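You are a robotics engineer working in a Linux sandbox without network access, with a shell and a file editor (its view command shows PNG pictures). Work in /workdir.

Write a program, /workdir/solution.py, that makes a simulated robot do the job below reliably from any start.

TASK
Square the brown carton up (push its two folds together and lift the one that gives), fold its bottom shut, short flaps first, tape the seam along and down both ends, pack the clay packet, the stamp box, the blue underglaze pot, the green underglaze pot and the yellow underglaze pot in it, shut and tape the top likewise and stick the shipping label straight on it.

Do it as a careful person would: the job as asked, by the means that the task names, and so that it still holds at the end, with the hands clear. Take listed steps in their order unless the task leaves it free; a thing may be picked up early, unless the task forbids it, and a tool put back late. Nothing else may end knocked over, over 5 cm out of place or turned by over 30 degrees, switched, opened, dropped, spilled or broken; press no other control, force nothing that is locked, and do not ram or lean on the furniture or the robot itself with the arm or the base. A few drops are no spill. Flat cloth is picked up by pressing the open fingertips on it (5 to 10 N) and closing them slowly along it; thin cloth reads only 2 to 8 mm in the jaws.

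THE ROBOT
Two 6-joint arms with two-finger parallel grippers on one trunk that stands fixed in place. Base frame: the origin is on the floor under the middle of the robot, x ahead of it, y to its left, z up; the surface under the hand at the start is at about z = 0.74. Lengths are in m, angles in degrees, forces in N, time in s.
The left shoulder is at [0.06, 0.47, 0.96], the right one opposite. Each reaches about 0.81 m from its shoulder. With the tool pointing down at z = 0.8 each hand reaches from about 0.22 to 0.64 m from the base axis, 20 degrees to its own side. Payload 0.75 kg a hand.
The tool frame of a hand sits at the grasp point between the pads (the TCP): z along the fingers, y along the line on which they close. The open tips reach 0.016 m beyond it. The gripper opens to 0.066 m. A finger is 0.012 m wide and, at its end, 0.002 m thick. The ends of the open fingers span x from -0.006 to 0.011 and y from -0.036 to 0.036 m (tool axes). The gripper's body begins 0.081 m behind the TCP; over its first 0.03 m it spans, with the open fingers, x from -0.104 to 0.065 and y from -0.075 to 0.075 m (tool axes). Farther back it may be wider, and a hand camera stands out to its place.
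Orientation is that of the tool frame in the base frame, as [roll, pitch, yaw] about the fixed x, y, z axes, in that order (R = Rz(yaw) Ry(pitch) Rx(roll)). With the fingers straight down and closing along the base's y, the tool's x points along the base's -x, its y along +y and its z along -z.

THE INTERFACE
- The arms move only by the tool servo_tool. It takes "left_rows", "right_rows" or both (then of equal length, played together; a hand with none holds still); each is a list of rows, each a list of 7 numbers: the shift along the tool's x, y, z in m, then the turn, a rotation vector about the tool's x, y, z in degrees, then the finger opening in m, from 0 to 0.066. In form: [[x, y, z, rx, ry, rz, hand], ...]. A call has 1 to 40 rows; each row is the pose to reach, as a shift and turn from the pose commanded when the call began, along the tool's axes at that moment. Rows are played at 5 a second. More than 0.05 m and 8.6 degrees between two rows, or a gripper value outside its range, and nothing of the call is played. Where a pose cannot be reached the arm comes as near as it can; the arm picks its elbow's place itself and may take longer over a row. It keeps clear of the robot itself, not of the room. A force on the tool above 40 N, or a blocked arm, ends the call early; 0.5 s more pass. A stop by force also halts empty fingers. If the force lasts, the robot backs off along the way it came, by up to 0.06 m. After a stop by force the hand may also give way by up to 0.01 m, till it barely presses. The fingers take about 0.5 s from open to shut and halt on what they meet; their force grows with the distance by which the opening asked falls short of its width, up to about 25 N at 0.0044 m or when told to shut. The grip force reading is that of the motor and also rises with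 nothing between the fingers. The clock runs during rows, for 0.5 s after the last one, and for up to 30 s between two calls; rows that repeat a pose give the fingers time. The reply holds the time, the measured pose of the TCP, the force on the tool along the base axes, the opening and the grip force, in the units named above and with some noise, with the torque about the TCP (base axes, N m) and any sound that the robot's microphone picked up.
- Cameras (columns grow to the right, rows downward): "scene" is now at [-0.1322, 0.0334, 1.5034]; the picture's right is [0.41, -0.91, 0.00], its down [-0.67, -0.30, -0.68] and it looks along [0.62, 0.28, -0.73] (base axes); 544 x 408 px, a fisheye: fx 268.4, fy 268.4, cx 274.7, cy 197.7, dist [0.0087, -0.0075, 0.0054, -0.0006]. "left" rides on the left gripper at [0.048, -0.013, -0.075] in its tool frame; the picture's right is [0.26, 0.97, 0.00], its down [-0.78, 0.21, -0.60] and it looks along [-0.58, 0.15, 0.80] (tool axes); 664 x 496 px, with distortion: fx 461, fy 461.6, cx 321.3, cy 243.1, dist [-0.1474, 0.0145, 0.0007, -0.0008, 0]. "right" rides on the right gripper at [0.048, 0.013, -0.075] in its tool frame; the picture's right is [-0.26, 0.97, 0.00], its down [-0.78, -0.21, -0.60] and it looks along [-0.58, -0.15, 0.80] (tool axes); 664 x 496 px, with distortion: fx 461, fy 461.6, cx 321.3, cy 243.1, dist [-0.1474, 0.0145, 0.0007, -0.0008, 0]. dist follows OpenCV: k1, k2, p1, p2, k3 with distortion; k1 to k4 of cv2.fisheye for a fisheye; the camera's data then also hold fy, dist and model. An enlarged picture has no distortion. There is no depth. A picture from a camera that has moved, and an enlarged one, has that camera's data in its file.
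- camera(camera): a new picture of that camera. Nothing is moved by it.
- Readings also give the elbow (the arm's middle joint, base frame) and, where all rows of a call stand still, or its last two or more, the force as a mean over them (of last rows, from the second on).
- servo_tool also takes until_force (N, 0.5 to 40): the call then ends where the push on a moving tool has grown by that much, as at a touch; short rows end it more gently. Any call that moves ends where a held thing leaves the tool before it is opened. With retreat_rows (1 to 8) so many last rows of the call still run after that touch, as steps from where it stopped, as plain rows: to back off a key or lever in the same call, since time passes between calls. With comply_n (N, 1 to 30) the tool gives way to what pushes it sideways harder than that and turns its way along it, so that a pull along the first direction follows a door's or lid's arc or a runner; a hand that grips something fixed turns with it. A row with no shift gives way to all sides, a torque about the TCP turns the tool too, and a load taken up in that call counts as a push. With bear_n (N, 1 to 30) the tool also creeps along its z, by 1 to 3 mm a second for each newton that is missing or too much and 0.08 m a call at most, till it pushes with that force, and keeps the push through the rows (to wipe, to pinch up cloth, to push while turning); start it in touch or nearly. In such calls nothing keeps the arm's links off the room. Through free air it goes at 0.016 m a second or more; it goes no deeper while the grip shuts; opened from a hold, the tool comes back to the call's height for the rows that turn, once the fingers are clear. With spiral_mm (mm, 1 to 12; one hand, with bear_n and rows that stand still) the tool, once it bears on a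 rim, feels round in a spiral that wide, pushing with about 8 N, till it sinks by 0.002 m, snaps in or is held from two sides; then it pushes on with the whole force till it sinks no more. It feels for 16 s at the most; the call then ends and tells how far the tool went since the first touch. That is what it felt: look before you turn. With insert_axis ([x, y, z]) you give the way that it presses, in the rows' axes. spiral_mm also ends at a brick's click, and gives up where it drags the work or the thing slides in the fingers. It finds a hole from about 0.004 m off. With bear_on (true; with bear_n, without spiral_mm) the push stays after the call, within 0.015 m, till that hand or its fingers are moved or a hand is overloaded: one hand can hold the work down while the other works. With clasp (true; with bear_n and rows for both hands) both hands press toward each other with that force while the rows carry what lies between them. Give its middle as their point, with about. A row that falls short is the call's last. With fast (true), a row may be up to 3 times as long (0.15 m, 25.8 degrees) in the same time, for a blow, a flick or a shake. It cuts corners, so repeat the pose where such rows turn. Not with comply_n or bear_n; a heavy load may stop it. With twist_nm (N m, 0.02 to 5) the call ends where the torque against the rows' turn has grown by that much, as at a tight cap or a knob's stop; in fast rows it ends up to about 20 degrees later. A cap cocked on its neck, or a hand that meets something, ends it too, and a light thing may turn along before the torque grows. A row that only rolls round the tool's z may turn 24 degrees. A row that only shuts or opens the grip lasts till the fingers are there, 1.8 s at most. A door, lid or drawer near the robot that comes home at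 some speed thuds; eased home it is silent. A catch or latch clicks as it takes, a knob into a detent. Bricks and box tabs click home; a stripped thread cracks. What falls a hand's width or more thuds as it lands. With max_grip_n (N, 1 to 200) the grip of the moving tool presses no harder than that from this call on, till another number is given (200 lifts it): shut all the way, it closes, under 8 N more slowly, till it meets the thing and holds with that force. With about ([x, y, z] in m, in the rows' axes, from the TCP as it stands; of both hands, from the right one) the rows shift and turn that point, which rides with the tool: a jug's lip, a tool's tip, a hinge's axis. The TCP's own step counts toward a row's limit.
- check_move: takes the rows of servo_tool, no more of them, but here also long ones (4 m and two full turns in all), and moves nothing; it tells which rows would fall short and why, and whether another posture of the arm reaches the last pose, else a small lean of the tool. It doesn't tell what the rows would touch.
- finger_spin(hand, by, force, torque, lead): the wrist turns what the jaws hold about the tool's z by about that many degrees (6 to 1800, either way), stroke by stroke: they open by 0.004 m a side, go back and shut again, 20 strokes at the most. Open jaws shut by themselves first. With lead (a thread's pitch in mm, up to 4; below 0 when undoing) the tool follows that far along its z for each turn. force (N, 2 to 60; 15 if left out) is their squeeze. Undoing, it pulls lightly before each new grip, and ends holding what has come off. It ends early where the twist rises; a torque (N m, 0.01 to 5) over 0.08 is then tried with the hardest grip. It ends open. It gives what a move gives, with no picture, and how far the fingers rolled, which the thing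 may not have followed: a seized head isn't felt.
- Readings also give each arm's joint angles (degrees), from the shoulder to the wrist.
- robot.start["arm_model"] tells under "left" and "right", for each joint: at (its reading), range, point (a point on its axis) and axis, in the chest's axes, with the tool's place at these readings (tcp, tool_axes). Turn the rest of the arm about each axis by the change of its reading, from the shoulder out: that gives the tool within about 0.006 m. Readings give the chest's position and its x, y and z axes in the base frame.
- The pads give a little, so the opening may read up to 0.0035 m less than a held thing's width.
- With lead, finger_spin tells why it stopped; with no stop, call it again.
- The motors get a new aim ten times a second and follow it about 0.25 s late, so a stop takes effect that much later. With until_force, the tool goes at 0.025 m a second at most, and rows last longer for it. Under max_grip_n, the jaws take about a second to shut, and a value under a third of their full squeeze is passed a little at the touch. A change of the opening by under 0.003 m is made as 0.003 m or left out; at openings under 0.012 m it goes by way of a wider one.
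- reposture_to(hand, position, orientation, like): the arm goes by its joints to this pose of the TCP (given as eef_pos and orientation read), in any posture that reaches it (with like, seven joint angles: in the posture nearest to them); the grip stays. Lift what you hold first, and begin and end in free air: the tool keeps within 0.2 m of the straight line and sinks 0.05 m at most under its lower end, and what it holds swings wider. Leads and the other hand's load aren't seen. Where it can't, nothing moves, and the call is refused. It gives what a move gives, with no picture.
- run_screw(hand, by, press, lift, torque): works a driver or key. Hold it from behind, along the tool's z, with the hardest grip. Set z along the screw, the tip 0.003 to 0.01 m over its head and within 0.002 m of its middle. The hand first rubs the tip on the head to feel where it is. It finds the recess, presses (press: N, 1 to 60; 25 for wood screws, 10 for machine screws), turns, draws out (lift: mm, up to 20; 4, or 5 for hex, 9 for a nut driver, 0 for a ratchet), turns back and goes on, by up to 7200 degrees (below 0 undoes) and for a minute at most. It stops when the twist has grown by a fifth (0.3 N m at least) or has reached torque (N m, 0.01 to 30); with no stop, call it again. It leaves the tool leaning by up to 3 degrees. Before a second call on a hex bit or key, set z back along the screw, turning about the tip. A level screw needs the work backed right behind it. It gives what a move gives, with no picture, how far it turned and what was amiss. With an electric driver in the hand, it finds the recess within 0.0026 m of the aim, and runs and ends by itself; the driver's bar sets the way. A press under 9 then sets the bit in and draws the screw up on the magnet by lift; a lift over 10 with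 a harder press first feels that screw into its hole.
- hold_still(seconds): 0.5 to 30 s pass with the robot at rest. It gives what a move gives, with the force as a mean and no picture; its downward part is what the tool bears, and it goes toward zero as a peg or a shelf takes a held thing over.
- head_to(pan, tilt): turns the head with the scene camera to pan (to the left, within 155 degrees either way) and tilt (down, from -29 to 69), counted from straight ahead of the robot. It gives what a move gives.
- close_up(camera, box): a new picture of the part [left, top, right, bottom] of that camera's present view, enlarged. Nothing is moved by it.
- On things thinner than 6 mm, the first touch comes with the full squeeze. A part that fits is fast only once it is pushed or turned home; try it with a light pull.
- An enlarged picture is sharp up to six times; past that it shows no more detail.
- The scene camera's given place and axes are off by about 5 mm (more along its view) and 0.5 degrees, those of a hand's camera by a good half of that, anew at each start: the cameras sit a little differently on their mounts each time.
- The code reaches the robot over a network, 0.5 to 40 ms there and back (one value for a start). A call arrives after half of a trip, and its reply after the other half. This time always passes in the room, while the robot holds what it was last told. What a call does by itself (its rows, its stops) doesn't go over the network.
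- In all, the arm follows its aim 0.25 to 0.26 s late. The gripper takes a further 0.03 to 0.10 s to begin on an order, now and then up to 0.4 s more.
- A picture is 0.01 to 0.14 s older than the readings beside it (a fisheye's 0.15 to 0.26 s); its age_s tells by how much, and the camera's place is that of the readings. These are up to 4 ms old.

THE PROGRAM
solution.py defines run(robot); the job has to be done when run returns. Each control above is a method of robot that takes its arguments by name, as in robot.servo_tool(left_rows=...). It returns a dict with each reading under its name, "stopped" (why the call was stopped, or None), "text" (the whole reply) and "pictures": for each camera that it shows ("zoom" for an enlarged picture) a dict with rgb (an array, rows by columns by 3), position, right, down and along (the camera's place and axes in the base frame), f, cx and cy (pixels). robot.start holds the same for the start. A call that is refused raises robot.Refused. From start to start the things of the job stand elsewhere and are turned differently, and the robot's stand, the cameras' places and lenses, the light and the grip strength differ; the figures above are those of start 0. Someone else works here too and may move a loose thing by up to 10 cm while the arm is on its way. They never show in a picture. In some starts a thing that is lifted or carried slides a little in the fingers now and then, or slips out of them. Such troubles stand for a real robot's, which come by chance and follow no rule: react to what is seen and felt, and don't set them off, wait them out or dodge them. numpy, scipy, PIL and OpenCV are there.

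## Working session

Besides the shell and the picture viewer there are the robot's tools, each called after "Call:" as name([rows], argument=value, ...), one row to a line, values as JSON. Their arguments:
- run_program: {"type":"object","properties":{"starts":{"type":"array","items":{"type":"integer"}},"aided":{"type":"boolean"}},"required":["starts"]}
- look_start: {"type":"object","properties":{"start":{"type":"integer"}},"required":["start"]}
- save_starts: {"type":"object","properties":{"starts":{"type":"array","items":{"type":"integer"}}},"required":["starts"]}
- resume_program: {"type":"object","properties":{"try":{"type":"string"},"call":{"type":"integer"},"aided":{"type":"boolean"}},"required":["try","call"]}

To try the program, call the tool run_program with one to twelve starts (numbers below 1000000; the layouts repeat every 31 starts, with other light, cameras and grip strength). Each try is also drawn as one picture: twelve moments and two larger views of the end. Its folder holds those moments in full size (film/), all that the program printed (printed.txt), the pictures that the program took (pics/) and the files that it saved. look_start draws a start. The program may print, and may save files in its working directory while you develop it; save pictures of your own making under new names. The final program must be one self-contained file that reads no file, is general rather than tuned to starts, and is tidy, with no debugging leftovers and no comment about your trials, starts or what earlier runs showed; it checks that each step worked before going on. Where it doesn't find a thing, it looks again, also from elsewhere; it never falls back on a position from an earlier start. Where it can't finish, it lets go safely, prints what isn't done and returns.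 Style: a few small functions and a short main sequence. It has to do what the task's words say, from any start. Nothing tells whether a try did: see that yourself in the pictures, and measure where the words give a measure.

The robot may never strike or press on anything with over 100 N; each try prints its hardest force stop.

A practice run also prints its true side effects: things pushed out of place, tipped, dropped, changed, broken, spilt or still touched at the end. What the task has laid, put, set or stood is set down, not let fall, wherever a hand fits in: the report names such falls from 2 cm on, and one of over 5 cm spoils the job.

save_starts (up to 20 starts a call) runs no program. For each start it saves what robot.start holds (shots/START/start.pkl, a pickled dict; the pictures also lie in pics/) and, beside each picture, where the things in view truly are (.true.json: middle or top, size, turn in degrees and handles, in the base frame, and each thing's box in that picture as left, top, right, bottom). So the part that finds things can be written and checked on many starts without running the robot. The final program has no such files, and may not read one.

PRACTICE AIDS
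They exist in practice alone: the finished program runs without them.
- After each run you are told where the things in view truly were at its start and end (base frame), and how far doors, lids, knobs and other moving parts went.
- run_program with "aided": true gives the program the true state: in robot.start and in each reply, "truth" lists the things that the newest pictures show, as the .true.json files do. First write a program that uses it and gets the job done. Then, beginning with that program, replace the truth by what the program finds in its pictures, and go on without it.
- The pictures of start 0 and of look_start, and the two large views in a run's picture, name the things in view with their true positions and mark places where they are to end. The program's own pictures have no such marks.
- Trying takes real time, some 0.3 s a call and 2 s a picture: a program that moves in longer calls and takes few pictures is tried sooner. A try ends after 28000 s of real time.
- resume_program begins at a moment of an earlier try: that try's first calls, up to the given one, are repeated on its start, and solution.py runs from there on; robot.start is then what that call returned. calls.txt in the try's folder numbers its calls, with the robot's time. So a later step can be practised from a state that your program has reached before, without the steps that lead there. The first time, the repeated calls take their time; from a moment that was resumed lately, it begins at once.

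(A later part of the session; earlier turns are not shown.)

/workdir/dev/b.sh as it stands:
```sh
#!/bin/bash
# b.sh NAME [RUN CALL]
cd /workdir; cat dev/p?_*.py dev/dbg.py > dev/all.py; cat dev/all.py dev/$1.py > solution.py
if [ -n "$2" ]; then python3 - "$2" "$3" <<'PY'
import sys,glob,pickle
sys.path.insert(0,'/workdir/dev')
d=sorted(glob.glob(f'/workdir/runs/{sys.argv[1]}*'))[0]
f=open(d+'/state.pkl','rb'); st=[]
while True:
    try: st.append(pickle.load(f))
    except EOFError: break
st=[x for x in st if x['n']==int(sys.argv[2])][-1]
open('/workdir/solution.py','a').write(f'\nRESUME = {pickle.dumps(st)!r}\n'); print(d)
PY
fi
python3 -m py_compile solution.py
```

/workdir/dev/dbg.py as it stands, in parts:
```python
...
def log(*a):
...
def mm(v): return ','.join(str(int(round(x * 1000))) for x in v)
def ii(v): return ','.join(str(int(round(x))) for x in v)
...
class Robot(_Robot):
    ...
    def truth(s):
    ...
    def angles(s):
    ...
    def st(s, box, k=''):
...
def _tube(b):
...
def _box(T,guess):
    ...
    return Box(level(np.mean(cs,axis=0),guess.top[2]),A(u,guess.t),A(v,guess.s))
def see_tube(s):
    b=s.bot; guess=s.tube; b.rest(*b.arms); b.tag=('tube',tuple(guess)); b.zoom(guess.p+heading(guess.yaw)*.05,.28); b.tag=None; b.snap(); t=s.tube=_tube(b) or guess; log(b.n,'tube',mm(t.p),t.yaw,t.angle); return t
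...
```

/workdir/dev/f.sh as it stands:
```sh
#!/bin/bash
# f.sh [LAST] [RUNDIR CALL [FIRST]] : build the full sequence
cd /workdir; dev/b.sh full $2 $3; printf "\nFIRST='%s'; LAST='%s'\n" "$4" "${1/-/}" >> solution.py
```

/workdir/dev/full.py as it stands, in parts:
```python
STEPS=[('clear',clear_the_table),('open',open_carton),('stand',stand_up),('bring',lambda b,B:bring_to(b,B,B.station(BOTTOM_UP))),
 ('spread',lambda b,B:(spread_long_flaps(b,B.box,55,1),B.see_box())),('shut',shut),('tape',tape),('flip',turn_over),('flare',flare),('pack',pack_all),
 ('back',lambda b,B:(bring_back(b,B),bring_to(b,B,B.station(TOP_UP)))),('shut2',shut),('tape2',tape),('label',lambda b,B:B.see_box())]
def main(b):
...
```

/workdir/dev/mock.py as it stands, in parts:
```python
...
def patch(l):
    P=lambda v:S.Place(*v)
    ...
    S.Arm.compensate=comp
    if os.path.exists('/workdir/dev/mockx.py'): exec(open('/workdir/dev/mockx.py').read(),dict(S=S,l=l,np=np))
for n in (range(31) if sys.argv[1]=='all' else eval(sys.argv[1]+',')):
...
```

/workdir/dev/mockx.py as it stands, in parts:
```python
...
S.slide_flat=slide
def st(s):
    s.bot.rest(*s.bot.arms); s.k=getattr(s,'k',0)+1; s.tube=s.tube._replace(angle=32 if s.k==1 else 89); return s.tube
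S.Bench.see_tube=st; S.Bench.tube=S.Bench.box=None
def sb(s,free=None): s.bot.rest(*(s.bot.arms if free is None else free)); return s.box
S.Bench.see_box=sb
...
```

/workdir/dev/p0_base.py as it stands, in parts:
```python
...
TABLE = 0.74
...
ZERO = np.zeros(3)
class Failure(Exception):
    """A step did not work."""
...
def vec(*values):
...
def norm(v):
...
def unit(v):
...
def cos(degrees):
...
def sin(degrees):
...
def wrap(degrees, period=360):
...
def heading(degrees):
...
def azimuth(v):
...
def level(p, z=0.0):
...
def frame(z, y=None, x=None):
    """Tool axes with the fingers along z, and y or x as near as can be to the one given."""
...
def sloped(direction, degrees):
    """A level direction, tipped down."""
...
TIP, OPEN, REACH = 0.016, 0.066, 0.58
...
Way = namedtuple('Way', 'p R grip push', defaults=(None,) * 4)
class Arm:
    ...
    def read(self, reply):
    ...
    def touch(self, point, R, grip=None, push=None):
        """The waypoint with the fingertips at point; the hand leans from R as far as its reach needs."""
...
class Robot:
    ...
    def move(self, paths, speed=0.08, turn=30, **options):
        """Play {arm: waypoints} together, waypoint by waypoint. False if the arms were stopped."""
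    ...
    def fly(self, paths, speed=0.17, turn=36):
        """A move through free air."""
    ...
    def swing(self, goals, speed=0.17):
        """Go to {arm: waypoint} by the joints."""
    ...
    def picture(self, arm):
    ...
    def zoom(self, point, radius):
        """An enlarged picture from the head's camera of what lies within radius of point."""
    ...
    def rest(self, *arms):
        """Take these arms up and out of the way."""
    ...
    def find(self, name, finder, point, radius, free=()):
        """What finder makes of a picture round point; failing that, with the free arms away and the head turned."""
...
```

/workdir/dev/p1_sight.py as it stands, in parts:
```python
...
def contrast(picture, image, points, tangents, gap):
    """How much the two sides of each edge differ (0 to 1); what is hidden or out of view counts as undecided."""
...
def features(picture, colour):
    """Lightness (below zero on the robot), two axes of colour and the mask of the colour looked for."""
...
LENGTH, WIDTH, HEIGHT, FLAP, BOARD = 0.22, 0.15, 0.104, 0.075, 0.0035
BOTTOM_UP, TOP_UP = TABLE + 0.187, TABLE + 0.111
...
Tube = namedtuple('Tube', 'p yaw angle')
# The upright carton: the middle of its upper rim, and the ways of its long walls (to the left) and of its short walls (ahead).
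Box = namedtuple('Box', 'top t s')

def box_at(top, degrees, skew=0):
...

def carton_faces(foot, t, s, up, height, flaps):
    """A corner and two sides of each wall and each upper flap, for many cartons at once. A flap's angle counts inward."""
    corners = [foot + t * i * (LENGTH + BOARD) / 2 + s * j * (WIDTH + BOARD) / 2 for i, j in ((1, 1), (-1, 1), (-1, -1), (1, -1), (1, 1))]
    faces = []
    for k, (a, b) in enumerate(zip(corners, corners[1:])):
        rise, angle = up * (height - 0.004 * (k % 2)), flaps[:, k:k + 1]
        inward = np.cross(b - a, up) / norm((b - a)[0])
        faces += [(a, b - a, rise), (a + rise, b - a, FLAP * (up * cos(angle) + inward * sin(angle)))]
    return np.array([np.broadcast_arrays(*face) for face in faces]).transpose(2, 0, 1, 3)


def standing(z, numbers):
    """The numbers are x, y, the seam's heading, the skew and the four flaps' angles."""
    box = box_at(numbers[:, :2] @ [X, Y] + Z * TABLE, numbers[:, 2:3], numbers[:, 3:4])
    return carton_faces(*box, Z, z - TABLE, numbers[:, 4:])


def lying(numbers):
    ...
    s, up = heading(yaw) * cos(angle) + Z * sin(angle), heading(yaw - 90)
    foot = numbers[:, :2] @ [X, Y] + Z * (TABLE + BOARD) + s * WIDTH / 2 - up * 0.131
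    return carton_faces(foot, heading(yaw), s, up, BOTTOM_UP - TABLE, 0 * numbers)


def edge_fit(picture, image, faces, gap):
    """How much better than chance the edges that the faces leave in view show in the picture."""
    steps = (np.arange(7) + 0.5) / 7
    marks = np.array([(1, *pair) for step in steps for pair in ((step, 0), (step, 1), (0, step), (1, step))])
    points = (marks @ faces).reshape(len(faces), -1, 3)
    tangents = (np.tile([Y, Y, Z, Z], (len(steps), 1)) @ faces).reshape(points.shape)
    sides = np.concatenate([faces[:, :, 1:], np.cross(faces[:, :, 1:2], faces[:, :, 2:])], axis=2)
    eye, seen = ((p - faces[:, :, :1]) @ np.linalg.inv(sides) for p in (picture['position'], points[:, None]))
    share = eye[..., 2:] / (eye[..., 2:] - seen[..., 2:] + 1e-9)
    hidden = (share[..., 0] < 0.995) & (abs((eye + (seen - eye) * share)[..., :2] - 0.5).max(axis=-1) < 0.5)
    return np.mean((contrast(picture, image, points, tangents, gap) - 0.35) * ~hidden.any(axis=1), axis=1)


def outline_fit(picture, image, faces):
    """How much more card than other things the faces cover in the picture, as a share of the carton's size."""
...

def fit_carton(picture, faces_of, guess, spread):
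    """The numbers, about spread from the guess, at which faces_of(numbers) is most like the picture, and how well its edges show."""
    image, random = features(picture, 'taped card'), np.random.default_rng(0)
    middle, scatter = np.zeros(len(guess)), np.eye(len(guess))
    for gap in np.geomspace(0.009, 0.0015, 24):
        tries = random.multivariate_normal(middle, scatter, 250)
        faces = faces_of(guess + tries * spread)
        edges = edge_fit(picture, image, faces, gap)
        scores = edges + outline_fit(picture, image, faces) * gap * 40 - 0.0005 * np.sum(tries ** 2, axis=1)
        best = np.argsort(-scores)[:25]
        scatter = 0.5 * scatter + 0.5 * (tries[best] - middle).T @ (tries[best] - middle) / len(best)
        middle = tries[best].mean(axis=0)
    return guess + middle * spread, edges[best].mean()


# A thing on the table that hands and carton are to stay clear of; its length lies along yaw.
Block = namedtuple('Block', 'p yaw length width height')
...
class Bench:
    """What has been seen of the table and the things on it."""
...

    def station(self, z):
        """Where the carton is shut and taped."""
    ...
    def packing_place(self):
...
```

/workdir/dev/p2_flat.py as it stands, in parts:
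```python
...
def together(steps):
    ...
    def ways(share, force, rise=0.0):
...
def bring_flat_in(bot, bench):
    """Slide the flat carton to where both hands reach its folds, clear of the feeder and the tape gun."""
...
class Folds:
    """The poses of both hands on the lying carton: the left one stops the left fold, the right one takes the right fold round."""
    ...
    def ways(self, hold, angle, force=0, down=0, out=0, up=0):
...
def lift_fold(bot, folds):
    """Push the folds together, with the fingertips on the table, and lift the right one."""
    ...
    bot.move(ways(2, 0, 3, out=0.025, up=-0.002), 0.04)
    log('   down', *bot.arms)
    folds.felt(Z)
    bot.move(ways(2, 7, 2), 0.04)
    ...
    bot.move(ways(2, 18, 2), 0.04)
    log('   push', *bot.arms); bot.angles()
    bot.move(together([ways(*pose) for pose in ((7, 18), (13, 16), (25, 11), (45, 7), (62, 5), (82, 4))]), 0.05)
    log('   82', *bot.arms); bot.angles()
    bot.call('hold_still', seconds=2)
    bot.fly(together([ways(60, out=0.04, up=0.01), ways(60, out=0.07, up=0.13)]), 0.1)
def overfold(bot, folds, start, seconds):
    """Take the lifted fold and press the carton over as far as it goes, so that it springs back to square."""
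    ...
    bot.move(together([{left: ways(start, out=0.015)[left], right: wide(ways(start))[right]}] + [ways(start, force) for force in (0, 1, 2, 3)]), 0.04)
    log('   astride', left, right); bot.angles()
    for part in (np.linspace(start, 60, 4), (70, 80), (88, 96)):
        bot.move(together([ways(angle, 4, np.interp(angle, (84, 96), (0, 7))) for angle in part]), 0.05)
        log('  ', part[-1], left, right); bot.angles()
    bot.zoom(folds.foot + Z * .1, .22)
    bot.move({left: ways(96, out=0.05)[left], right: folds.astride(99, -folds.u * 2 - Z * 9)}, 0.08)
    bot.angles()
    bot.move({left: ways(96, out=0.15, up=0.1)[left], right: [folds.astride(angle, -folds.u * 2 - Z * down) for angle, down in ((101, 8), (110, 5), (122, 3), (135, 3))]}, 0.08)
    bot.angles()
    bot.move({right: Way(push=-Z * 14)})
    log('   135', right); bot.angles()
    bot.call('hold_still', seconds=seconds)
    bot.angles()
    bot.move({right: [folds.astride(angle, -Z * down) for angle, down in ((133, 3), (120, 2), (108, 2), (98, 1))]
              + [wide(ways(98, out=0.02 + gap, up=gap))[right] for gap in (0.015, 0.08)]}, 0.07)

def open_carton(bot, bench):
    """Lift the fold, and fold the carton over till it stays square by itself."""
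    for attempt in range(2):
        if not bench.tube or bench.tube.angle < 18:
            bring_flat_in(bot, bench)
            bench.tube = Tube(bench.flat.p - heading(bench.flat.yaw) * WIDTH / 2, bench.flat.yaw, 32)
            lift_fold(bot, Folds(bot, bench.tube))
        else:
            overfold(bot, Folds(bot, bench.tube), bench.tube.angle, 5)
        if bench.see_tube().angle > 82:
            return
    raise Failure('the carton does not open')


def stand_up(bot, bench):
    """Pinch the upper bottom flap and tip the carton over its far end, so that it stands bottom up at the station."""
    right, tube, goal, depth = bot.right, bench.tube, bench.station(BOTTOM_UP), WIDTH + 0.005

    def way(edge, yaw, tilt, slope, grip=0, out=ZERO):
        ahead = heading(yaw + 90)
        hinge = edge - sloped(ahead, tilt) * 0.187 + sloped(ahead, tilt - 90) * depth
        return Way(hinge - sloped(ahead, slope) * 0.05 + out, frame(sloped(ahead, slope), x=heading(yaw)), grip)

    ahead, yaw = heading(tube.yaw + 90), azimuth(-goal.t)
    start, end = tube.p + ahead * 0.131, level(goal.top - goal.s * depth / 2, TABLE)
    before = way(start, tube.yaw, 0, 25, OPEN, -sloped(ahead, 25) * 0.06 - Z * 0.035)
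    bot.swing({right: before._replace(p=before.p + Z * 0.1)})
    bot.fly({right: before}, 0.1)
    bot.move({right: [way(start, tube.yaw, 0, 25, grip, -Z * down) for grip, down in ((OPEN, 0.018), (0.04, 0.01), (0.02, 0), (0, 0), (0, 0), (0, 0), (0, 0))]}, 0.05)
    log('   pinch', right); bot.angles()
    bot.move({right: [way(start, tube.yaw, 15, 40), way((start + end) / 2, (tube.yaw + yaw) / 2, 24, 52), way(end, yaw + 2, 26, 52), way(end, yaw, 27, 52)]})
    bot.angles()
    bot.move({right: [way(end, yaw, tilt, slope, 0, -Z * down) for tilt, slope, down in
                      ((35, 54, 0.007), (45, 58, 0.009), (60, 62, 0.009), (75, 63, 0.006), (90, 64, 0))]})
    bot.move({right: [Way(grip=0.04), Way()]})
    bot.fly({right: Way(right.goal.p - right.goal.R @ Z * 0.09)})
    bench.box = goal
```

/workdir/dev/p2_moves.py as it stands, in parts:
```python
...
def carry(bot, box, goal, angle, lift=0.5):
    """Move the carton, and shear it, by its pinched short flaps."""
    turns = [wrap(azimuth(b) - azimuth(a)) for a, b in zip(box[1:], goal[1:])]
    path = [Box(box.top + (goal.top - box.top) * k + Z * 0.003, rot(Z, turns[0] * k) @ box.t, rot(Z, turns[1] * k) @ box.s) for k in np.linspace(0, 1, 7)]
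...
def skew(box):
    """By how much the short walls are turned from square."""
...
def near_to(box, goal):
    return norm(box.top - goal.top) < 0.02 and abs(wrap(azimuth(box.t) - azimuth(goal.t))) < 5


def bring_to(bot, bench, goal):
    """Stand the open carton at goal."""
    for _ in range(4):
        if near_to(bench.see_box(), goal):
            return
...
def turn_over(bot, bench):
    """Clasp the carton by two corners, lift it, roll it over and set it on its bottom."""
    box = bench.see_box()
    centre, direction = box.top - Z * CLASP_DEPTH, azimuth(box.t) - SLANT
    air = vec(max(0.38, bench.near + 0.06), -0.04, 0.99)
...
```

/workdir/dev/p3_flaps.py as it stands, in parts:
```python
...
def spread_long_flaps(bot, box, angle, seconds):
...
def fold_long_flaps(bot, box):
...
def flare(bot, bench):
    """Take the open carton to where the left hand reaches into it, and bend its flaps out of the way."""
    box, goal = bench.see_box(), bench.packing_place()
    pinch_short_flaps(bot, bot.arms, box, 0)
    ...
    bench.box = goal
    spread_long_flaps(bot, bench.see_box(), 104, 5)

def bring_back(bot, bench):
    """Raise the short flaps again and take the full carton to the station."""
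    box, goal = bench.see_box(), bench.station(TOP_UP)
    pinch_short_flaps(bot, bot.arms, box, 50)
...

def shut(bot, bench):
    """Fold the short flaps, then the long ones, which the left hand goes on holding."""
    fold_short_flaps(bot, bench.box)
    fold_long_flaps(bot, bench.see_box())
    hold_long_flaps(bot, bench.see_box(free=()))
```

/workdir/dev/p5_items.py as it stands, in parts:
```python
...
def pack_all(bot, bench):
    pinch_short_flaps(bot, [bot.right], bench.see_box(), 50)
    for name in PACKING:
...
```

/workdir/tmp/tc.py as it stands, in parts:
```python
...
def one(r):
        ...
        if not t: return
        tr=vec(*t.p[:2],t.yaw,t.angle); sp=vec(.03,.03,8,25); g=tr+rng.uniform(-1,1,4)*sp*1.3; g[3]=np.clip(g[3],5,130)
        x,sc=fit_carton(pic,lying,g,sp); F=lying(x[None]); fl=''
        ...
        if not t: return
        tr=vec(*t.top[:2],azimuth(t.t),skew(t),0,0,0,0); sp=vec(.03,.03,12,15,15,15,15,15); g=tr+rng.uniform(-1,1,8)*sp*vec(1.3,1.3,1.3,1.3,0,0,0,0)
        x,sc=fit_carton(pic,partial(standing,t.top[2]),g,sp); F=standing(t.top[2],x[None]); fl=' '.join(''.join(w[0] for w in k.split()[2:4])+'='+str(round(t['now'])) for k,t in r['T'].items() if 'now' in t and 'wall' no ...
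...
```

View /workdir/tmp/m.png

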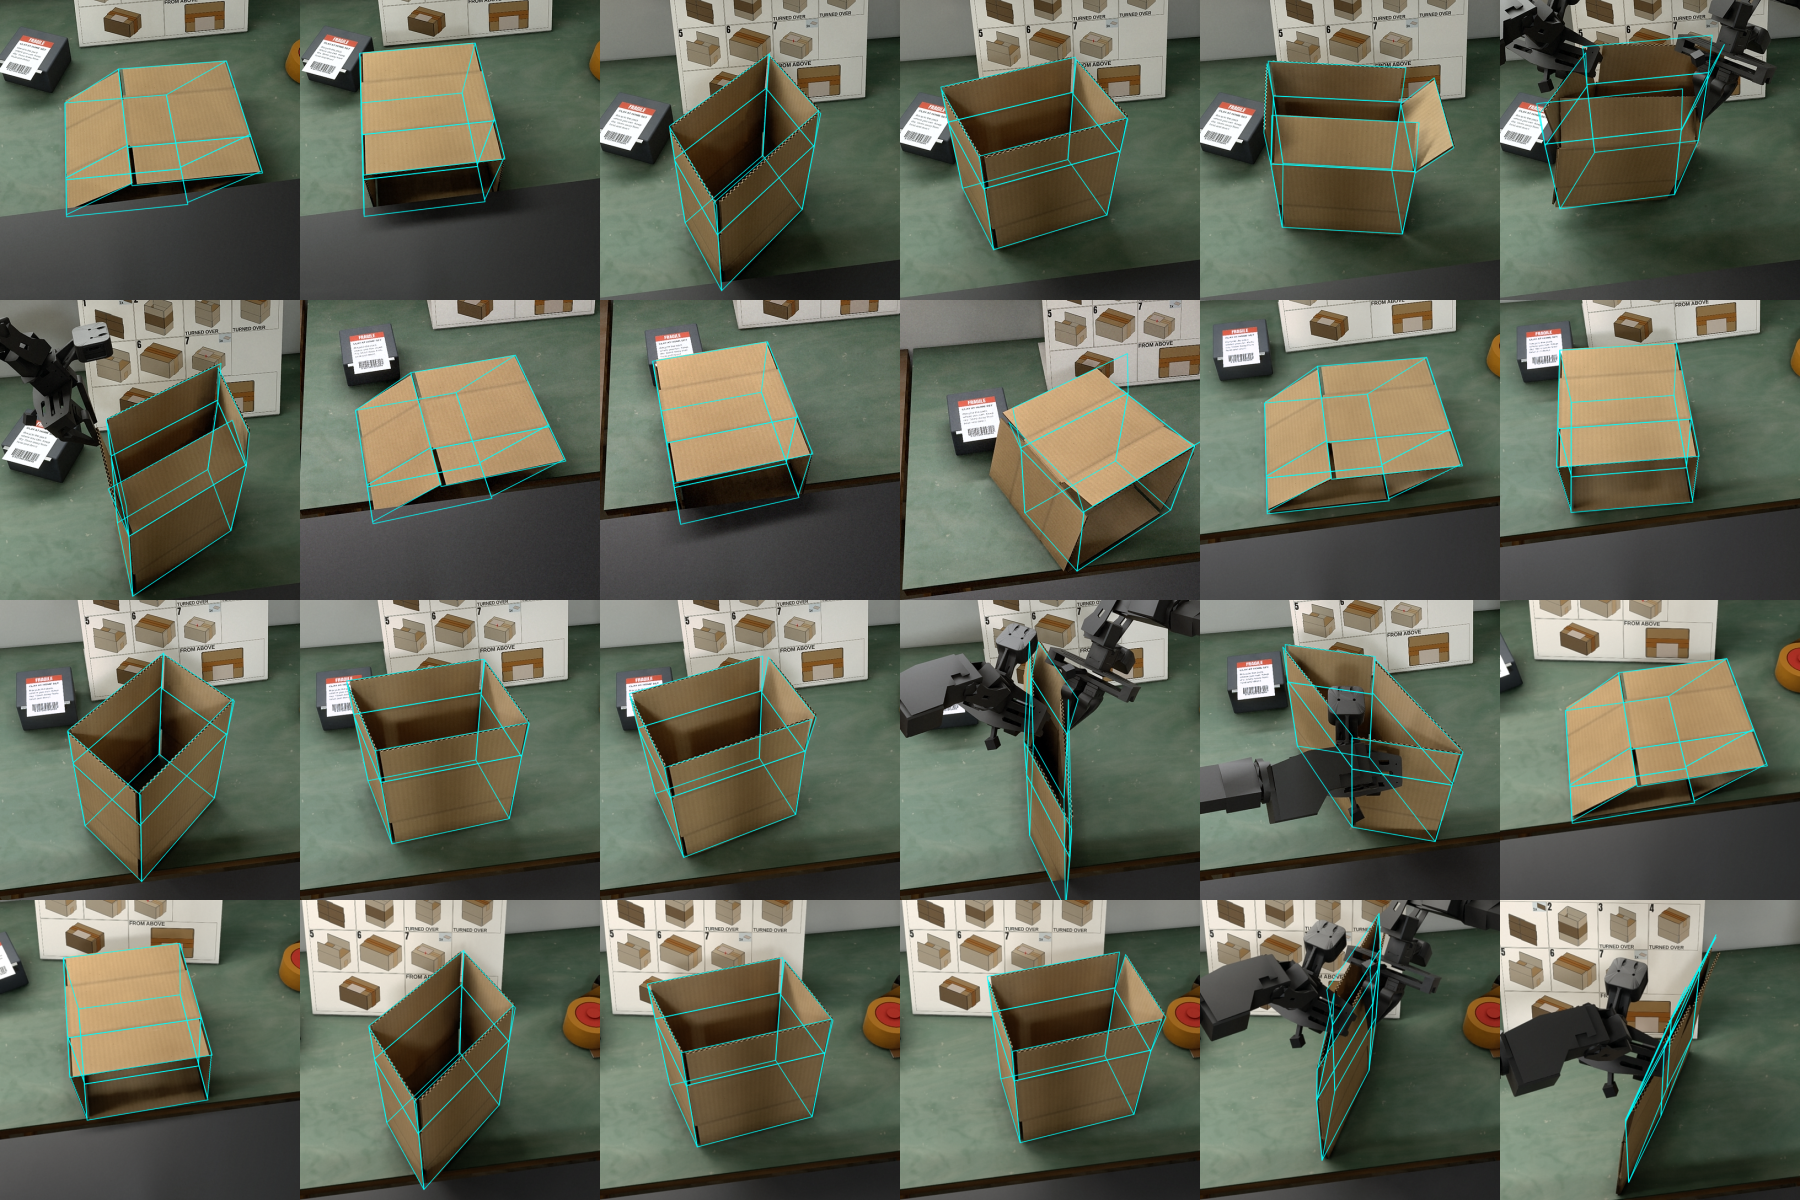

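```bash
cd /workdir; python3 - <<'E'
s=open('dev/p1_sight.py').read()
a=s.index('def carton_faces('); b=s.index('def standing(')
s=s[:a]+'''def carton_faces(foot, t, s, up, height, flaps):
    """A corner and two sides of each wall and each upper flap, for many cartons at once. A flap's angle counts inward."""
    corners = [foot + t * i * LENGTH / 2 + s * j * WIDTH / 2 for i, j in ((1, 1), (-1, 1), (-1, -1), (1, -1), (1, 1))]
    faces = []
    for k, (a, b) in enumerate(zip(corners, corners[1:])):
        rise, angle = up * (height - 0.004 * (k % 2)), flaps[:, k:k + 1]
        inward = np.cross(b - a, up) / norm((b - a)[0])
        outer = (inward * cos(angle) - up * sin(angle)) * BOARD
        faces += [(a - inward * BOARD, b - a, rise), (a + rise - outer, b - a, FLAP * (up * cos(angle) + inward * sin(angle)))]
    return np.array([np.broadcast_arrays(*face) for face in faces], np.float32).transpose(2, 0, 1, 3)


'''+s[b:]
s=s.replace("marks = np.array([(1, *pair)","marks = np.float32([(1, *pair)").replace("(np.tile([Y, Y, Z, Z], (len(steps), 1)) @ faces)","(np.tile(np.float32([Y, Y, Z, Z]), (len(steps), 1)) @ faces)").replace("for p in (picture['position'], points[:, None]))","for p in (np.float32(picture['position']), points[:, None]))")
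s=s.replace("    hidden = (share[..., 0] < 0.995) & (abs((eye + (seen - eye) * share)[..., :2] - 0.5).max(axis=-1) < 0.5)\n","    across, along, _ = np.moveaxis(abs(eye + (seen - eye) * share - 0.5), -1, 0)\n    hidden = (share[..., 0] < 0.99) & (across < 0.51) & (along < 0.51)\n")
open('dev/p1_sight.py','w').write(s)
E
dev/b.sh full; sed -i 's/Pool(8)/Pool(2)/; s/sp=vec(.03,.03,8,25)/sp=vec(.015,.015,5,20)/' tmp/tc.py; OMP_NUM_THREADS=1 python3 tmp/tc.py 076 071 074 075
```

```text
076_start10 88 tube true 34 err 9,3 -0.6 -1.4 sc 0.026   3.2s
076_start10 104 tube true 91 err 8,26 0.5 -9.9 sc 0.026   2.5s
076_start10 114 box true -20 err 4,2 0.3 -0.9 sc 0.051 2,1,2,-1  2.8s
076_start10 122 box true 8 err 4,2 0.9 -0.2 sc 0.055 -1,0,1,-1  2.8s
076_start10 133 box true 9 err 3,1 0.5 -1.5 sc 0.053 1,-39,37,-1 rb=-42 fb=46 2.8s
076_start10 140 box true -30 err 31,14 -8.3 8.9 sc -0.064 2,-10,11,9 rb=20 lb=-20 fb=40 bb=-8 2.5s
076_start10 154 box true -23 err 3,1 -0.1 -1.2 sc 0.078 -3,7,36,-11 lb=-12 fb=34 rb=5 2.6s
076_start21 121 tube true 33 err 7,-0 -0.2 -1.7 sc 0.041   2.5s
076_start21 137 tube true 91 err 5,11 0.1 -5.0 sc 0.048   2.8s
076_start21 147 box true -16 err -56,-21 -0.7 19.7 sc -0.046 -11,41,11,-14 bb=-14 2.7s
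076_start3 96 tube true 36 err -1,-1 -0.1 3.4 sc 0.044   2.6s
076_start3 112 tube true 91 err 3,-0 0.3 0.7 sc 0.010   2.5s
076_start3 122 box true -7 err -1,1 -0.3 -1.1 sc 0.043 3,0,3,2  2.1s
076_start3 130 box true 9 err 2,-0 1.2 -0.3 sc 0.068 2,0,0,0  2.7s
076_start3 141 box true 2 err 2,-0 0.1 -0.4 sc 0.070 -1,-8,-3,0 rb=-8 2.5s
076_start3 148 box true -70 err 2,-1 -0.7 0.1 sc 0.046 0,-19,1,0 bb=11 rb=-21 bt=4 2.2s
076_start3 163 box true -44 err 3,-1 -0.3 -0.3 sc 0.054 1,-9,0,1  2.6s
076_start7 88 tube true 33 err -1,-0 0.1 3.3 sc 0.048   2.7s
076_start7 104 tube true 91 err 4,-0 0.4 0.4 sc 0.004   2.6s
076_start7 114 box true -22 err 3,1 0.1 -0.3 sc 0.056 3,0,2,2  2.2s
076_start7 122 box true 8 err 3,0 0.8 -0.1 sc 0.067 -1,-1,1,1  2.8s
076_start7 132 box true 1 err 3,-0 0.8 -0.1 sc 0.079 0,-6,-4,-1 rb=-7 fb=-6 2.6s
076_start7 139 box true -80 err -2,-0 -0.3 1.3 sc 0.029 -3,12,3,3 fb=-3 lb=4 rb=-7 ft=-3 2.3s
076_start7 153 box true -88 err 6,6 2.7 -1.4 sc 0.034 19,-12,-12,17 fb=-4 lb=4 2.5s
071_start10 90 tube true 29 err 1,1 0.0 2.9 sc 0.024   2.3s
071_start10 168 tube true 3 err -2,3 0.4 4.2 sc 0.022   2.8s
071_start12 113 tube true 29 err 2,-0 -0.3 4.3 sc 0.036   2.9s
071_start21 123 tube true 29 err 6,-0 -0.5 -1.8 sc 0.036   2.4s
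071_start21 137 tube true 30 err 3,0 0.1 0.7 sc 0.012   2.3s
071_start21 151 tube true 9 err 0,-1 -0.3 3.5 sc 0.012   2.4s
071_start3 98 tube true 30 err -2,-0 -0.0 3.8 sc 0.060   2.0s
071_start3 112 tube true 27 err -4,-4 -0.6 4.8 sc 0.059   2.2s
071_start3 125 tube true 32 err 4,0 -0.5 -0.1 sc 0.050   2.5s
071_start3 138 tube true 32 err 4,1 0.0 -0.2 sc 0.048   1.9s
071_start3 151 tube true 33 err 4,0 0.2 0.1 sc 0.048   2.2s
071_start3 164 tube true 33 err 3,-1 -0.2 0.4 sc 0.046   2.3s
071_start3 177 tube true 33 err 3,-1 -0.1 0.5 sc 0.046   2.4s
071_start7 90 tube true 28 err -2,0 -0.3 3.7 sc 0.055   2.3s
071_start7 103 tube true 30 err -5,-6 0.5 5.8 sc 0.047   1.9s
071_start7 118 tube true 27 err 5,1 0.1 -0.6 sc 0.057   2.0s
071_start7 132 tube true 32 err 5,2 -0.2 -0.5 sc 0.044   2.0s
071_start7 145 tube true 32 err 6,3 -0.1 -1.0 sc 0.041   2.0s
071_start7 158 tube true 32 err 5,2 -0.4 -0.7 sc 0.041   1.9s
071_start7 171 tube true 32 err 5,2 -0.2 -0.4 sc 0.039   2.0s
074_start7 95 tube true 76 err 5,3 0.3 -1.4 sc 0.013   2.0s
075_start7 92 tube true 2 err -1,2 -0.9 4.0 sc 0.005   2.2s
075_start7 112 tube true 33 err 7,1 0.2 -1.9 sc 0.052   2.0s
```

```bash
cd /workdir; python3 - <<'E'
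s=open('dev/p1_sight.py').read()
a=s.index('def carton_faces('); b=s.index('def standing(')
s=s[:a]+'''def carton_faces(foot, t, s, up, height, flaps):
    """A corner and two sides of each wall and each upper flap, for many cartons at once. A flap's angle counts inward."""
    corners = [foot + t * i * (LENGTH + BOARD) / 2 + s * j * (WIDTH + BOARD) / 2 for i, j in ((1, 1), (-1, 1), (-1, -1), (1, -1), (1, 1))]
    faces = []
    for k, (a, b) in enumerate(zip(corners, corners[1:])):
        rise, angle = up * (height - 0.004 * (k % 2)), flaps[:, k:k + 1]
        inward = np.cross(b - a, up) / norm((b - a)[0])
        faces += [(a, b - a, rise), (a + rise + up * sin(angle) * BOARD, b - a, FLAP * (up * cos(angle) + inward * sin(angle)))]
    return np.array([np.broadcast_arrays(*face) for face in faces], np.float32).transpose(2, 0, 1, 3)


'''+s[b:]
a=s.index('def edge_fit('); b=s.index('def outline_fit(')
s=s[:a]+'''def in_view(picture, faces, points):
    sides = np.concatenate([faces[:, :, 1:], np.cross(faces[:, :, 1:2], faces[:, :, 2:])], axis=2)
    eye, seen = ((p - faces[:, :, :1]) @ np.linalg.inv(sides) for p in (np.float32(picture['position']), points[:, None]))
    share = eye[..., 2:] / (eye[..., 2:] - seen[..., 2:] + 1e-9)
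    across, along, _ = np.moveaxis(abs(eye + (seen - eye) * share - 0.5), -1, 0)
    return ~np.any((share[..., 0] < 0.992) & (across < 0.51) & (along < 0.51), axis=1)


def edge_fit(picture, image, faces, gap):
    """How much better than chance the edges in view show in the picture. A hinge counts as far as its flap is bent."""
    steps = (np.arange(8) + 0.5) / 8
    marks = np.float32([(1, *pair) for step in steps for pair in ((step, 0), (step, 1), (0, step), (1, step))])
    points = (marks @ faces).reshape(len(faces), -1, 3)
    tangents = (np.tile(np.float32([Y, Y, Z, Z]), (len(steps), 1)) @ faces).reshape(points.shape)
    weights = np.tile([(1, 0, 0.5, 0.5), (1, 1, 0.5, 0.5)], (len(faces), 4, len(steps)))
    weights[:, 1::2, ::4] = np.linalg.norm(np.cross(faces[:, 1::2, 2], unit(faces[0, 0, 2])), axis=-1)[..., None] / FLAP
    weights = weights.reshape(len(faces), -1) * in_view(picture, faces, points)
    return np.mean((contrast(picture, image, points, tangents, gap) - 0.35) * weights, axis=1) * 2


'''+s[b:]
s=s.replace("Z * (TABLE + BOARD) + s * WIDTH / 2","Z * (TABLE + 0.006) + s * WIDTH / 2")
a=s.index('def fit_carton('); b=s.index('# A thing on the table that hands')
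s=s[:a]+'''def fit_carton(picture, faces_of, guess, spread):
    """The numbers, about spread from the guess, at which faces_of(numbers) is most like the picture, and how well its edges show."""
    image, random = features(picture, 'taped card'), np.random.default_rng(0)
    middle, scatter = np.zeros(len(guess)), np.eye(len(guess)) * 4
    for gap in np.geomspace(0.009, 0.0018, 22):
        tries = random.multivariate_normal(middle, scatter, 240)
        faces = faces_of(guess + tries * spread)
        edges = edge_fit(picture, image, faces, gap)
        scores = edges + outline_fit(picture, image, faces) * gap * 50 - 0.005 * np.log1p(tries ** 2).sum(axis=1)
        best = np.argsort(-scores)[:24]
        scatter = 0.5 * scatter + 0.5 * (tries[best] - middle).T @ (tries[best] - middle) / len(best)
        middle = tries[best].mean(axis=0)
    return guess + middle * spread, edges[best].mean()


'''+s[b:]
open('dev/p1_sight.py','w').write(s)
s=open('tmp/tc.py').read()
s=s.replace("sp=vec(.015,.015,5,20); g=tr+rng.uniform(-1,1,4)*sp*1.3","sp=vec(.004,.008,2,8); g=tr+rng.uniform(-1,1,4)*sp*1.0").replace("sp=vec(.03,.03,12,15,15,15,15,15); g=tr+rng.uniform(-1,1,8)*sp*vec(1.3,1.3,1.3,1.3,0,0,0,0)","sp=vec(.015,.015,6,6,10,10,10,10); g=tr+rng.uniform(-1,1,8)*sp*vec(2.5,2.5,2.5,2.5,0,0,0,0)")
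open('tmp/tc.py','w').write(s)
E
dev/b.sh full;  OMP_NUM_THREADS=1 python3 tmp/tc.py 076 071_start7 074 075 | cut -c 10-
```

```text
10 88 tube true 34 err -5,2 -1.0 4.0 sc 0.052   2.5s
10 104 tube true 91 err 1,1 0.3 0.7 sc 0.132   2.4s
10 114 box true -20 err 3,3 -1.1 -0.1 sc 0.153 1,0,2,0  2.5s
10 122 box true 8 err 1,3 0.3 -1.0 sc 0.173 -2,-1,1,0  2.8s
10 133 box true 9 err 1,3 0.3 -0.7 sc 0.075 -2,-42,6,-2 rb=-42 fb=46 2.4s
10 140 box true -30 err 30,11 -6.3 6.2 sc -0.020 -3,-5,7,5 rb=20 lb=-20 fb=40 bb=-8 2.6s
10 154 box true -23 err 0,2 -0.3 -1.2 sc 0.105 -5,5,36,-1 lb=-12 fb=34 rb=5 1.9s
21 121 tube true 33 err -5,0 -0.3 3.6 sc 0.072   2.3s
21 137 tube true 91 err -0,-2 -0.1 1.1 sc 0.131   2.3s
21 147 box true -16 err -56,-8 -0.6 16.2 sc -0.032 -7,34,5,-5 bb=-14 2.6s
3 96 tube true 36 err -3,-2 -0.3 3.4 sc 0.105   2.3s
3 112 tube true 91 err -2,0 0.5 0.3 sc 0.175   2.3s
3 122 box true -7 err 1,1 -1.3 -0.9 sc 0.146 2,0,2,0  2.3s
3 130 box true 9 err -0,1 0.3 -0.7 sc 0.194 0,-2,0,0  2.7s
3 141 box true 2 err -0,1 -0.5 -0.8 sc 0.162 -3,-8,0,0 rb=-8 2.7s
3 148 box true -70 err 5,-5 -4.3 3.3 sc 0.075 0,-5,1,-1 bb=11 rb=-21 bt=4 2.5s
3 163 box true -44 err 3,0 -0.9 1.5 sc 0.121 0,-11,-1,0  2.5s
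7 88 tube true 33 err -6,-2 0.4 4.3 sc 0.106   2.2s
7 104 tube true 91 err -1,-0 0.3 0.2 sc 0.169   2.5s
7 114 box true -22 err 2,1 -1.0 0.0 sc 0.167 1,-2,2,1  2.8s
7 122 box true 8 err 2,1 -0.2 -0.5 sc 0.186 -2,-2,0,0  2.8s
7 132 box true 1 err 0,2 0.1 -0.3 sc 0.192 -3,-8,-4,1 rb=-7 fb=-6 2.5s
7 139 box true -80 err -8,1 -1.0 3.1 sc 0.075 -5,5,-2,1 fb=-3 lb=4 rb=-7 ft=-3 2.6s
7 153 box true -88 err 22,-5 1.8 -1.4 sc 0.058 11,-10,-14,13 fb=-4 lb=4 2.5s
7 90 tube true 28 err -2,4 -0.3 1.1 sc 0.088   1.9s
7 103 tube true 30 err -0,3 -0.0 0.1 sc 0.111   2.6s
7 118 tube true 27 err -0,-1 -0.4 2.0 sc 0.139   2.5s
7 132 tube true 32 err -2,-1 -0.1 1.5 sc 0.130   2.1s
7 145 tube true 32 err -1,-2 0.1 1.7 sc 0.126   2.1s
7 158 tube true 32 err -2,-2 -0.3 1.8 sc 0.121   1.9s
7 171 tube true 32 err -2,-2 -0.1 1.8 sc 0.125   2.1s
7 95 tube true 76 err -1,4 0.8 -1.4 sc 0.174   2.1s
7 92 tube true 2 err -0,-4 0.1 0.3 sc 0.089   2.7s
7 112 tube true 33 err -6,-2 0.5 4.1 sc 0.106   2.8s
```

```bash
cd /workdir; python3 - <<'E'
s=open('dev/p1_sight.py').read()
s=s.replace("""Box = namedtuple('Box', 'top t s')""","""Box = namedtuple('Box', 'top t s flaps', defaults=(None,))""")
s=s.replace("and of its short walls (ahead).","and of its short walls (ahead).\n# The flaps' angles count inward from upright: the far one, the right one, the near one and the left one.")
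s=s.replace("carton_faces(*box, Z,","carton_faces(*box[:3], Z,")
s=s.replace('''def fit_carton(picture, faces_of, guess, spread):
    """The numbers, about spread from the guess, at which faces_of(numbers) is most like the picture, and how well its edges show."""
    image, random = features(picture, 'taped card'), np.random.default_rng(0)
    middle, scatter''','''def fit_carton(picture, faces_of, guess, spread):
    """The numbers, about spread from the guess, at which faces_of(numbers) is most like the picture, and how well its edges show."""
    image, random = features(picture, 'taped card'), np.random.default_rng(0)
    middle, scatter''')
s=s.replace("# A thing on the table that hands and carton",'''def find_tube(picture, guess, spread):
    for scale in (1, 6):
        numbers, score = fit_carton(picture, lying, vec(*guess.p[:2], *guess[1:]), np.maximum(spread, vec(0.005, 0.005, 2, 4) * (scale - 1)))
        if score > 0.045:
            return Tube(level(numbers, TABLE), *numbers[2:])


def find_box(picture, guess):
    z = guess.top[2]
    for spread in (vec(0.012, 0.012, 5, 5, *[8] * 4), vec(0.04, 0.04, 14, 8, *[15] * 4)):
        numbers, score = fit_carton(picture, partial(standing, z), vec(*guess.top[:2], azimuth(guess.t), 0, *guess.flaps), spread)
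        log('   score', round(score, 3), ii(numbers[4:]))
        if score > 0.045:
            return box_at(level(numbers, z), *numbers[2:4])._replace(flaps=numbers[4:])


# A thing on the table that hands and carton''')
s=s.replace('''    def station(self, z):''','''    def see_tube(self, spread):
        self.bot.rest(*self.bot.arms)
        self.tube = self.bot.find('carton', lambda picture: find_tube(picture, self.tube, spread), self.tube.p + heading(self.tube.yaw) * 0.05, 0.28)
        return self.tube

    def see_box(self, long, short, free=None):
        """Look at the upright carton, whose flaps should stand at these angles; the free arms (else both) make way."""
        self.bot.rest(*(self.bot.arms if free is None else free))
        guess = self.box._replace(flaps=(long, short) * 2)
        self.box = self.bot.find('carton', lambda picture: find_box(picture, guess), guess.top - Z * 0.05, 0.24)
        return self.box

    def station(self, z):''')
open('dev/p1_sight.py','w').write(s)

s=open('dev/dbg.py').read()
a=s.index('def see_tube(s):')
s=s[:a]+'''def see_tube(s,*a,f=Bench.see_tube):
    b=s.bot; b.tag=('tube',tuple(s.tube))
    try: x=f(s,*a)
    finally: b.tag=None
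    t=_tube(b); log(b.n,'tube',mm(x.p),ii(x[1:]),*(['err',mm((x.p-t.p)[:2]),ii([x.yaw-t.yaw,x.angle-t.angle])] if t else [])); return x
def see_box(s,long,short,*a,f=Bench.see_box,**k):
    b=s.bot; b.tag=('box',tuple(s.box._replace(flaps=(long,short)*2)))
    try: x=f(s,long,short,*a,**k)
    finally: b.tag=None
    t=_box(b.truth(),x); log(b.n,'box',mm(x.top),round(azimuth(x.t)),'skew',round(skew(x)),*(['err',mm((x.top-t.top)[:2]),ii([azimuth(x.t)-azimuth(t.t),skew(x)-skew(t)])] if t else []),ii(x.flaps),flapstr(b)); return x
def flapstr(b): return ' '.join(sorted(''.join(w[0] for w in k.split()[2:4])+'='+str(round(t['now'])) for k,t in b.truth().items() if 'now' in t and 'wall' not in k and abs(t['now'])>2))
Bench.see_tube=see_tube; Bench.see_box=see_box
'''
open('dev/dbg.py','w').write(s)

s=open('dev/p2_flat.py').read()
a=s.index('def open_carton(')
s=s[:a]+'''def open_carton(bot, bench):
    """Lift the fold, and fold the carton over till it stays square by itself."""
    for attempt in range(3):
        if not bench.tube or bench.tube.angle < 18:
            bring_flat_in(bot, bench)
            bench.tube = Tube(bench.flat.p - heading(bench.flat.yaw) * (WIDTH / 2 + 0.01), bench.flat.yaw, 33)
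            lift_fold(bot, Folds(bot, bench.tube))
            bench.see_tube(vec(0.003, 0.008, 2, 1.5))
        else:
            overfold(bot, Folds(bot, bench.tube), bench.tube.angle, 5)
            bench.tube = bench.tube._replace(p=bench.tube.p + heading(bench.tube.yaw) * 0.01, angle=91)
            if bench.see_tube(vec(0.005, 0.008, 2, 3)).angle > 82:
                return
    raise Failure('the carton does not open')


def stand_up(bot, bench):
    """Pinch the upper bottom flap, draw the carton nearer and tip it over its far end, so that it stands bottom up."""
    right, tube, depth = bot.right, bench.tube, WIDTH + 0.005
    ahead, across = heading(tube.yaw + 90), heading(tube.yaw)

    def way(edge, tilt, slope, grip=0, out=ZERO):
        hinge = edge - sloped(ahead, tilt) * 0.187 + sloped(ahead, tilt - 90) * depth
        return Way(hinge - sloped(ahead, slope) * 0.05 + out, frame(sloped(ahead, slope), x=across), grip)

    start = tube.p + ahead * 0.131 + across * WIDTH * cos(tube.angle)
    end = start - ahead * (start[0] + depth / 2 - bench.station(0).top[0] - 0.01)
    before = way(start, 0, 25, OPEN, -sloped(ahead, 25) * 0.06 - Z * 0.035)
    bot.swing({right: before._replace(p=before.p + Z * 0.1)})
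    bot.fly({right: before}, 0.1)
    bot.move({right: [way(start, 0, 25, grip, -Z * down) for grip, down in ((OPEN, 0.018), (0.04, 0.01), (0.02, 0), (0, 0), (0, 0), (0, 0), (0, 0))]}, 0.05)
    log('   pinch', right); bot.angles()
    bot.move({right: [way(start, 15, 40), way((start + end) / 2, 24, 52), way(end, 27, 52)]})
    bot.angles()
    bot.move({right: [way(end, tilt, slope, 0, -Z * down) for tilt, slope, down in
                      ((35, 54, 0.007), (45, 58, 0.009), (60, 62, 0.009), (75, 63, 0.006), (90, 64, 0))]})
    bot.move({right: [Way(grip=0.04), Way()]})
    bot.fly({right: Way(right.goal.p - right.goal.R @ Z * 0.09)})
    bench.box = box_at(level(end + ahead * depth / 2, BOTTOM_UP), tube.yaw + 180)
'''
open('dev/p2_flat.py','w').write(s)

s=open('dev/p2_moves.py').read()
s=s.replace("zip(box[1:], goal[1:])","zip(box[1:3], goal[1:3])")
s=s.replace("abs(wrap(azimuth(box.t) - azimuth(goal.t))) < 5","abs(wrap(azimuth(box.t) - azimuth(goal.t))) < 5 and abs(skew(box)) < 4")
s=s.replace("def bring_to(bot, bench, goal):","def bring_to(bot, bench, goal, long):").replace("near_to(bench.see_box(), goal)","near_to(bench.see_box(long, 0), goal)")
s=s.replace("    box = bench.see_box()\n    centre","    box = bench.see_box(90, 90)\n    centre")
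open('dev/p2_moves.py','w').write(s)

s=open('dev/p3_flaps.py').read()
s=s.replace("box, goal = bench.see_box(), bench.packing_place()","box, goal = bench.see_box(0, 0), bench.packing_place()")
s=s.replace("spread_long_flaps(bot, bench.see_box(), 104, 5)","spread_long_flaps(bot, bench.see_box(0, -50), 104, 5)")
s=s.replace("box, goal = bench.see_box(), bench.station(TOP_UP)","box, goal = bench.see_box(-58, -50), bench.station(TOP_UP)")
s=s.replace("def shut(bot, bench):","def shut(bot, bench):").replace("fold_long_flaps(bot, bench.see_box())","fold_long_flaps(bot, bench.see_box(bench.box.flaps[::2].mean(), 92))").replace("bench.see_box(free=())","bench.see_box(90, 90, free=())")
open('dev/p3_flaps.py','w').write(s)
s=open('dev/p4_tape.py').read()
s=s.replace("bench.see_box(free=())","bench.see_box(90, 90, free=())")
open('dev/p4_tape.py','w').write(s)
s=open('dev/p5_items.py').read()
s=s.replace("[bot.right], bench.see_box(), 50)","[bot.right], bench.see_box(-58, -50), 50)").replace("bench.see_box(free=())","bench.see_box(-58, -50, free=())")
open('dev/p5_items.py','w').write(s)
s=open('dev/full.py').read()
s=s.replace("B.station(BOTTOM_UP))","B.station(BOTTOM_UP),0)").replace("55,1),B.see_box())","55,1),B.see_box(-25,0))").replace("B.station(TOP_UP))","B.station(TOP_UP),-58)").replace("B.see_box())]","B.see_box(90,90))]")
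open('dev/full.py','w').write(s)
s=open('dev/mockx.py').read()
s=s.replace("def st(s):","def st(s,*a):").replace("def sb(s,free=None): s.bot.rest(*(s.bot.arms if free is None else free)); return s.box","def sb(s,l,h,free=None): s.bot.rest(*(s.bot.arms if free is None else free)); s.box=s.box._replace(flaps=np.array([l,h]*2)); return s.box")
open('dev/mockx.py','w').write(s)
E
dev/f.sh - ; python3 dev/mock.py 0,2,7,10,12,21 2>&1 | cut -c1-400 | tail -8; dev/f.sh tape 076_start7 105 stand; grep -n "^## stand" runs/076*/log.txt
```

```text
0 716s    ! wrist right min q5 19 step 28 [('flare', 1099), ('bend_short_flaps', 962)]
2 717s    ! wrist right min q5 16 step 31 [('flare', 1099), ('bend_short_flaps', 962)]    ! wrist right min q5 16 step 28 [('<lambda>', 1618), ('bring_back', 1111), ('bend_short_flaps', 962)]
7 685s    ! no IK 94 right 2 416,0,1053 d 0.606 stand_up>fly    ! wrist right min q5 16 step 31 [('flare', 1099), ('bend_short_flaps', 962)]    ! wrist right min q5 16 step 28 [('<lambda>', 1618), ('bring_back', 1111), ('bend_short_flaps', 962)]
10 679s    ! wrist right min q5 16 step 31 [('flare', 1099), ('bend_short_flaps', 962)]    ! wrist right min q5 16 step 28 [('<lambda>', 1618), ('bring_back', 1111), ('bend_short_flaps', 962)]
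12 748s    ! wrist right min q5 19 step 27 [('flare', 1099), ('bend_short_flaps', 962)]
21 734s    ! wrist right min q5 16 step 31 [('flare', 1099), ('bend_short_flaps', 962)]    ! wrist right min q5 16 step 28 [('<lambda>', 1618), ('bring_back', 1111), ('bend_short_flaps', 962)]
/workdir/runs/076_start7
runs/076_start10/log.txt:42:## stand 105
runs/076_start21/log.txt:51:## stand 138
runs/076_start3/log.txt:43:## stand 113
runs/076_start7/log.txt:42:## stand 105
```

```bash
cd /workdir; python3 - <<'E'
s=open('dev/p2_flat.py').read()
s=s.replace("((35, 54, 0.007), (45, 58, 0.009), (60, 62, 0.009), (75, 63, 0.006), (90, 64, 0))","((35, 54, 0.007), (45, 57, 0.009), (60, 59, 0.009), (75, 60, 0.006), (90, 60, 0))")
s=s.replace("bot.fly({right: Way(right.goal.p - right.goal.R @ Z * 0.09)})","bot.fly({right: right.touch(right.goal.p - right.goal.R @ Z * 0.07, right.goal.R)})")
import re
s=s.replace("    log('   down', *bot.arms)\n","").replace("    log('   push', *bot.arms); bot.angles()\n","").replace("    log('   82', *bot.arms); bot.angles()\n","")
s=s.replace("    log('   astride', left, right); bot.angles()\n","")
s=s.replace('''    for part in (np.linspace(start, 60, 4), (70, 80), (88, 96)):
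        bot.move(together([ways(angle, 4, np.interp(angle, (84, 96), (0, 7))) for angle in part]), 0.05)
        log('  ', part[-1], left, right); bot.angles()
    bot.zoom(folds.foot + Z * .1, .22)
''','''    bot.move(together([ways(angle, 4, np.interp(angle, (84, 96), (0, 7))) for angle in (*np.linspace(start, 60, 4), 70, 80, 88, 96)]), 0.05)
    bot.angles()
''')
s=s.replace("-folds.u * 2 - Z * 9)}, 0.08)\n    bot.angles()\n","-folds.u * 2 - Z * 9)}, 0.08)\n").replace("(135, 3))]}, 0.08)\n    bot.angles()\n","(135, 3))]}, 0.08)\n").replace("    log('   135', right); bot.angles()\n","").replace("seconds=seconds)\n    bot.angles()\n","seconds=seconds)\n")
s=s.replace("    log('   pinch', right); bot.angles()\n","")
open('dev/p2_flat.py','w').write(s)
E
dev/f.sh flip; python3 dev/mock.py 7
```

```text
7 358s
```

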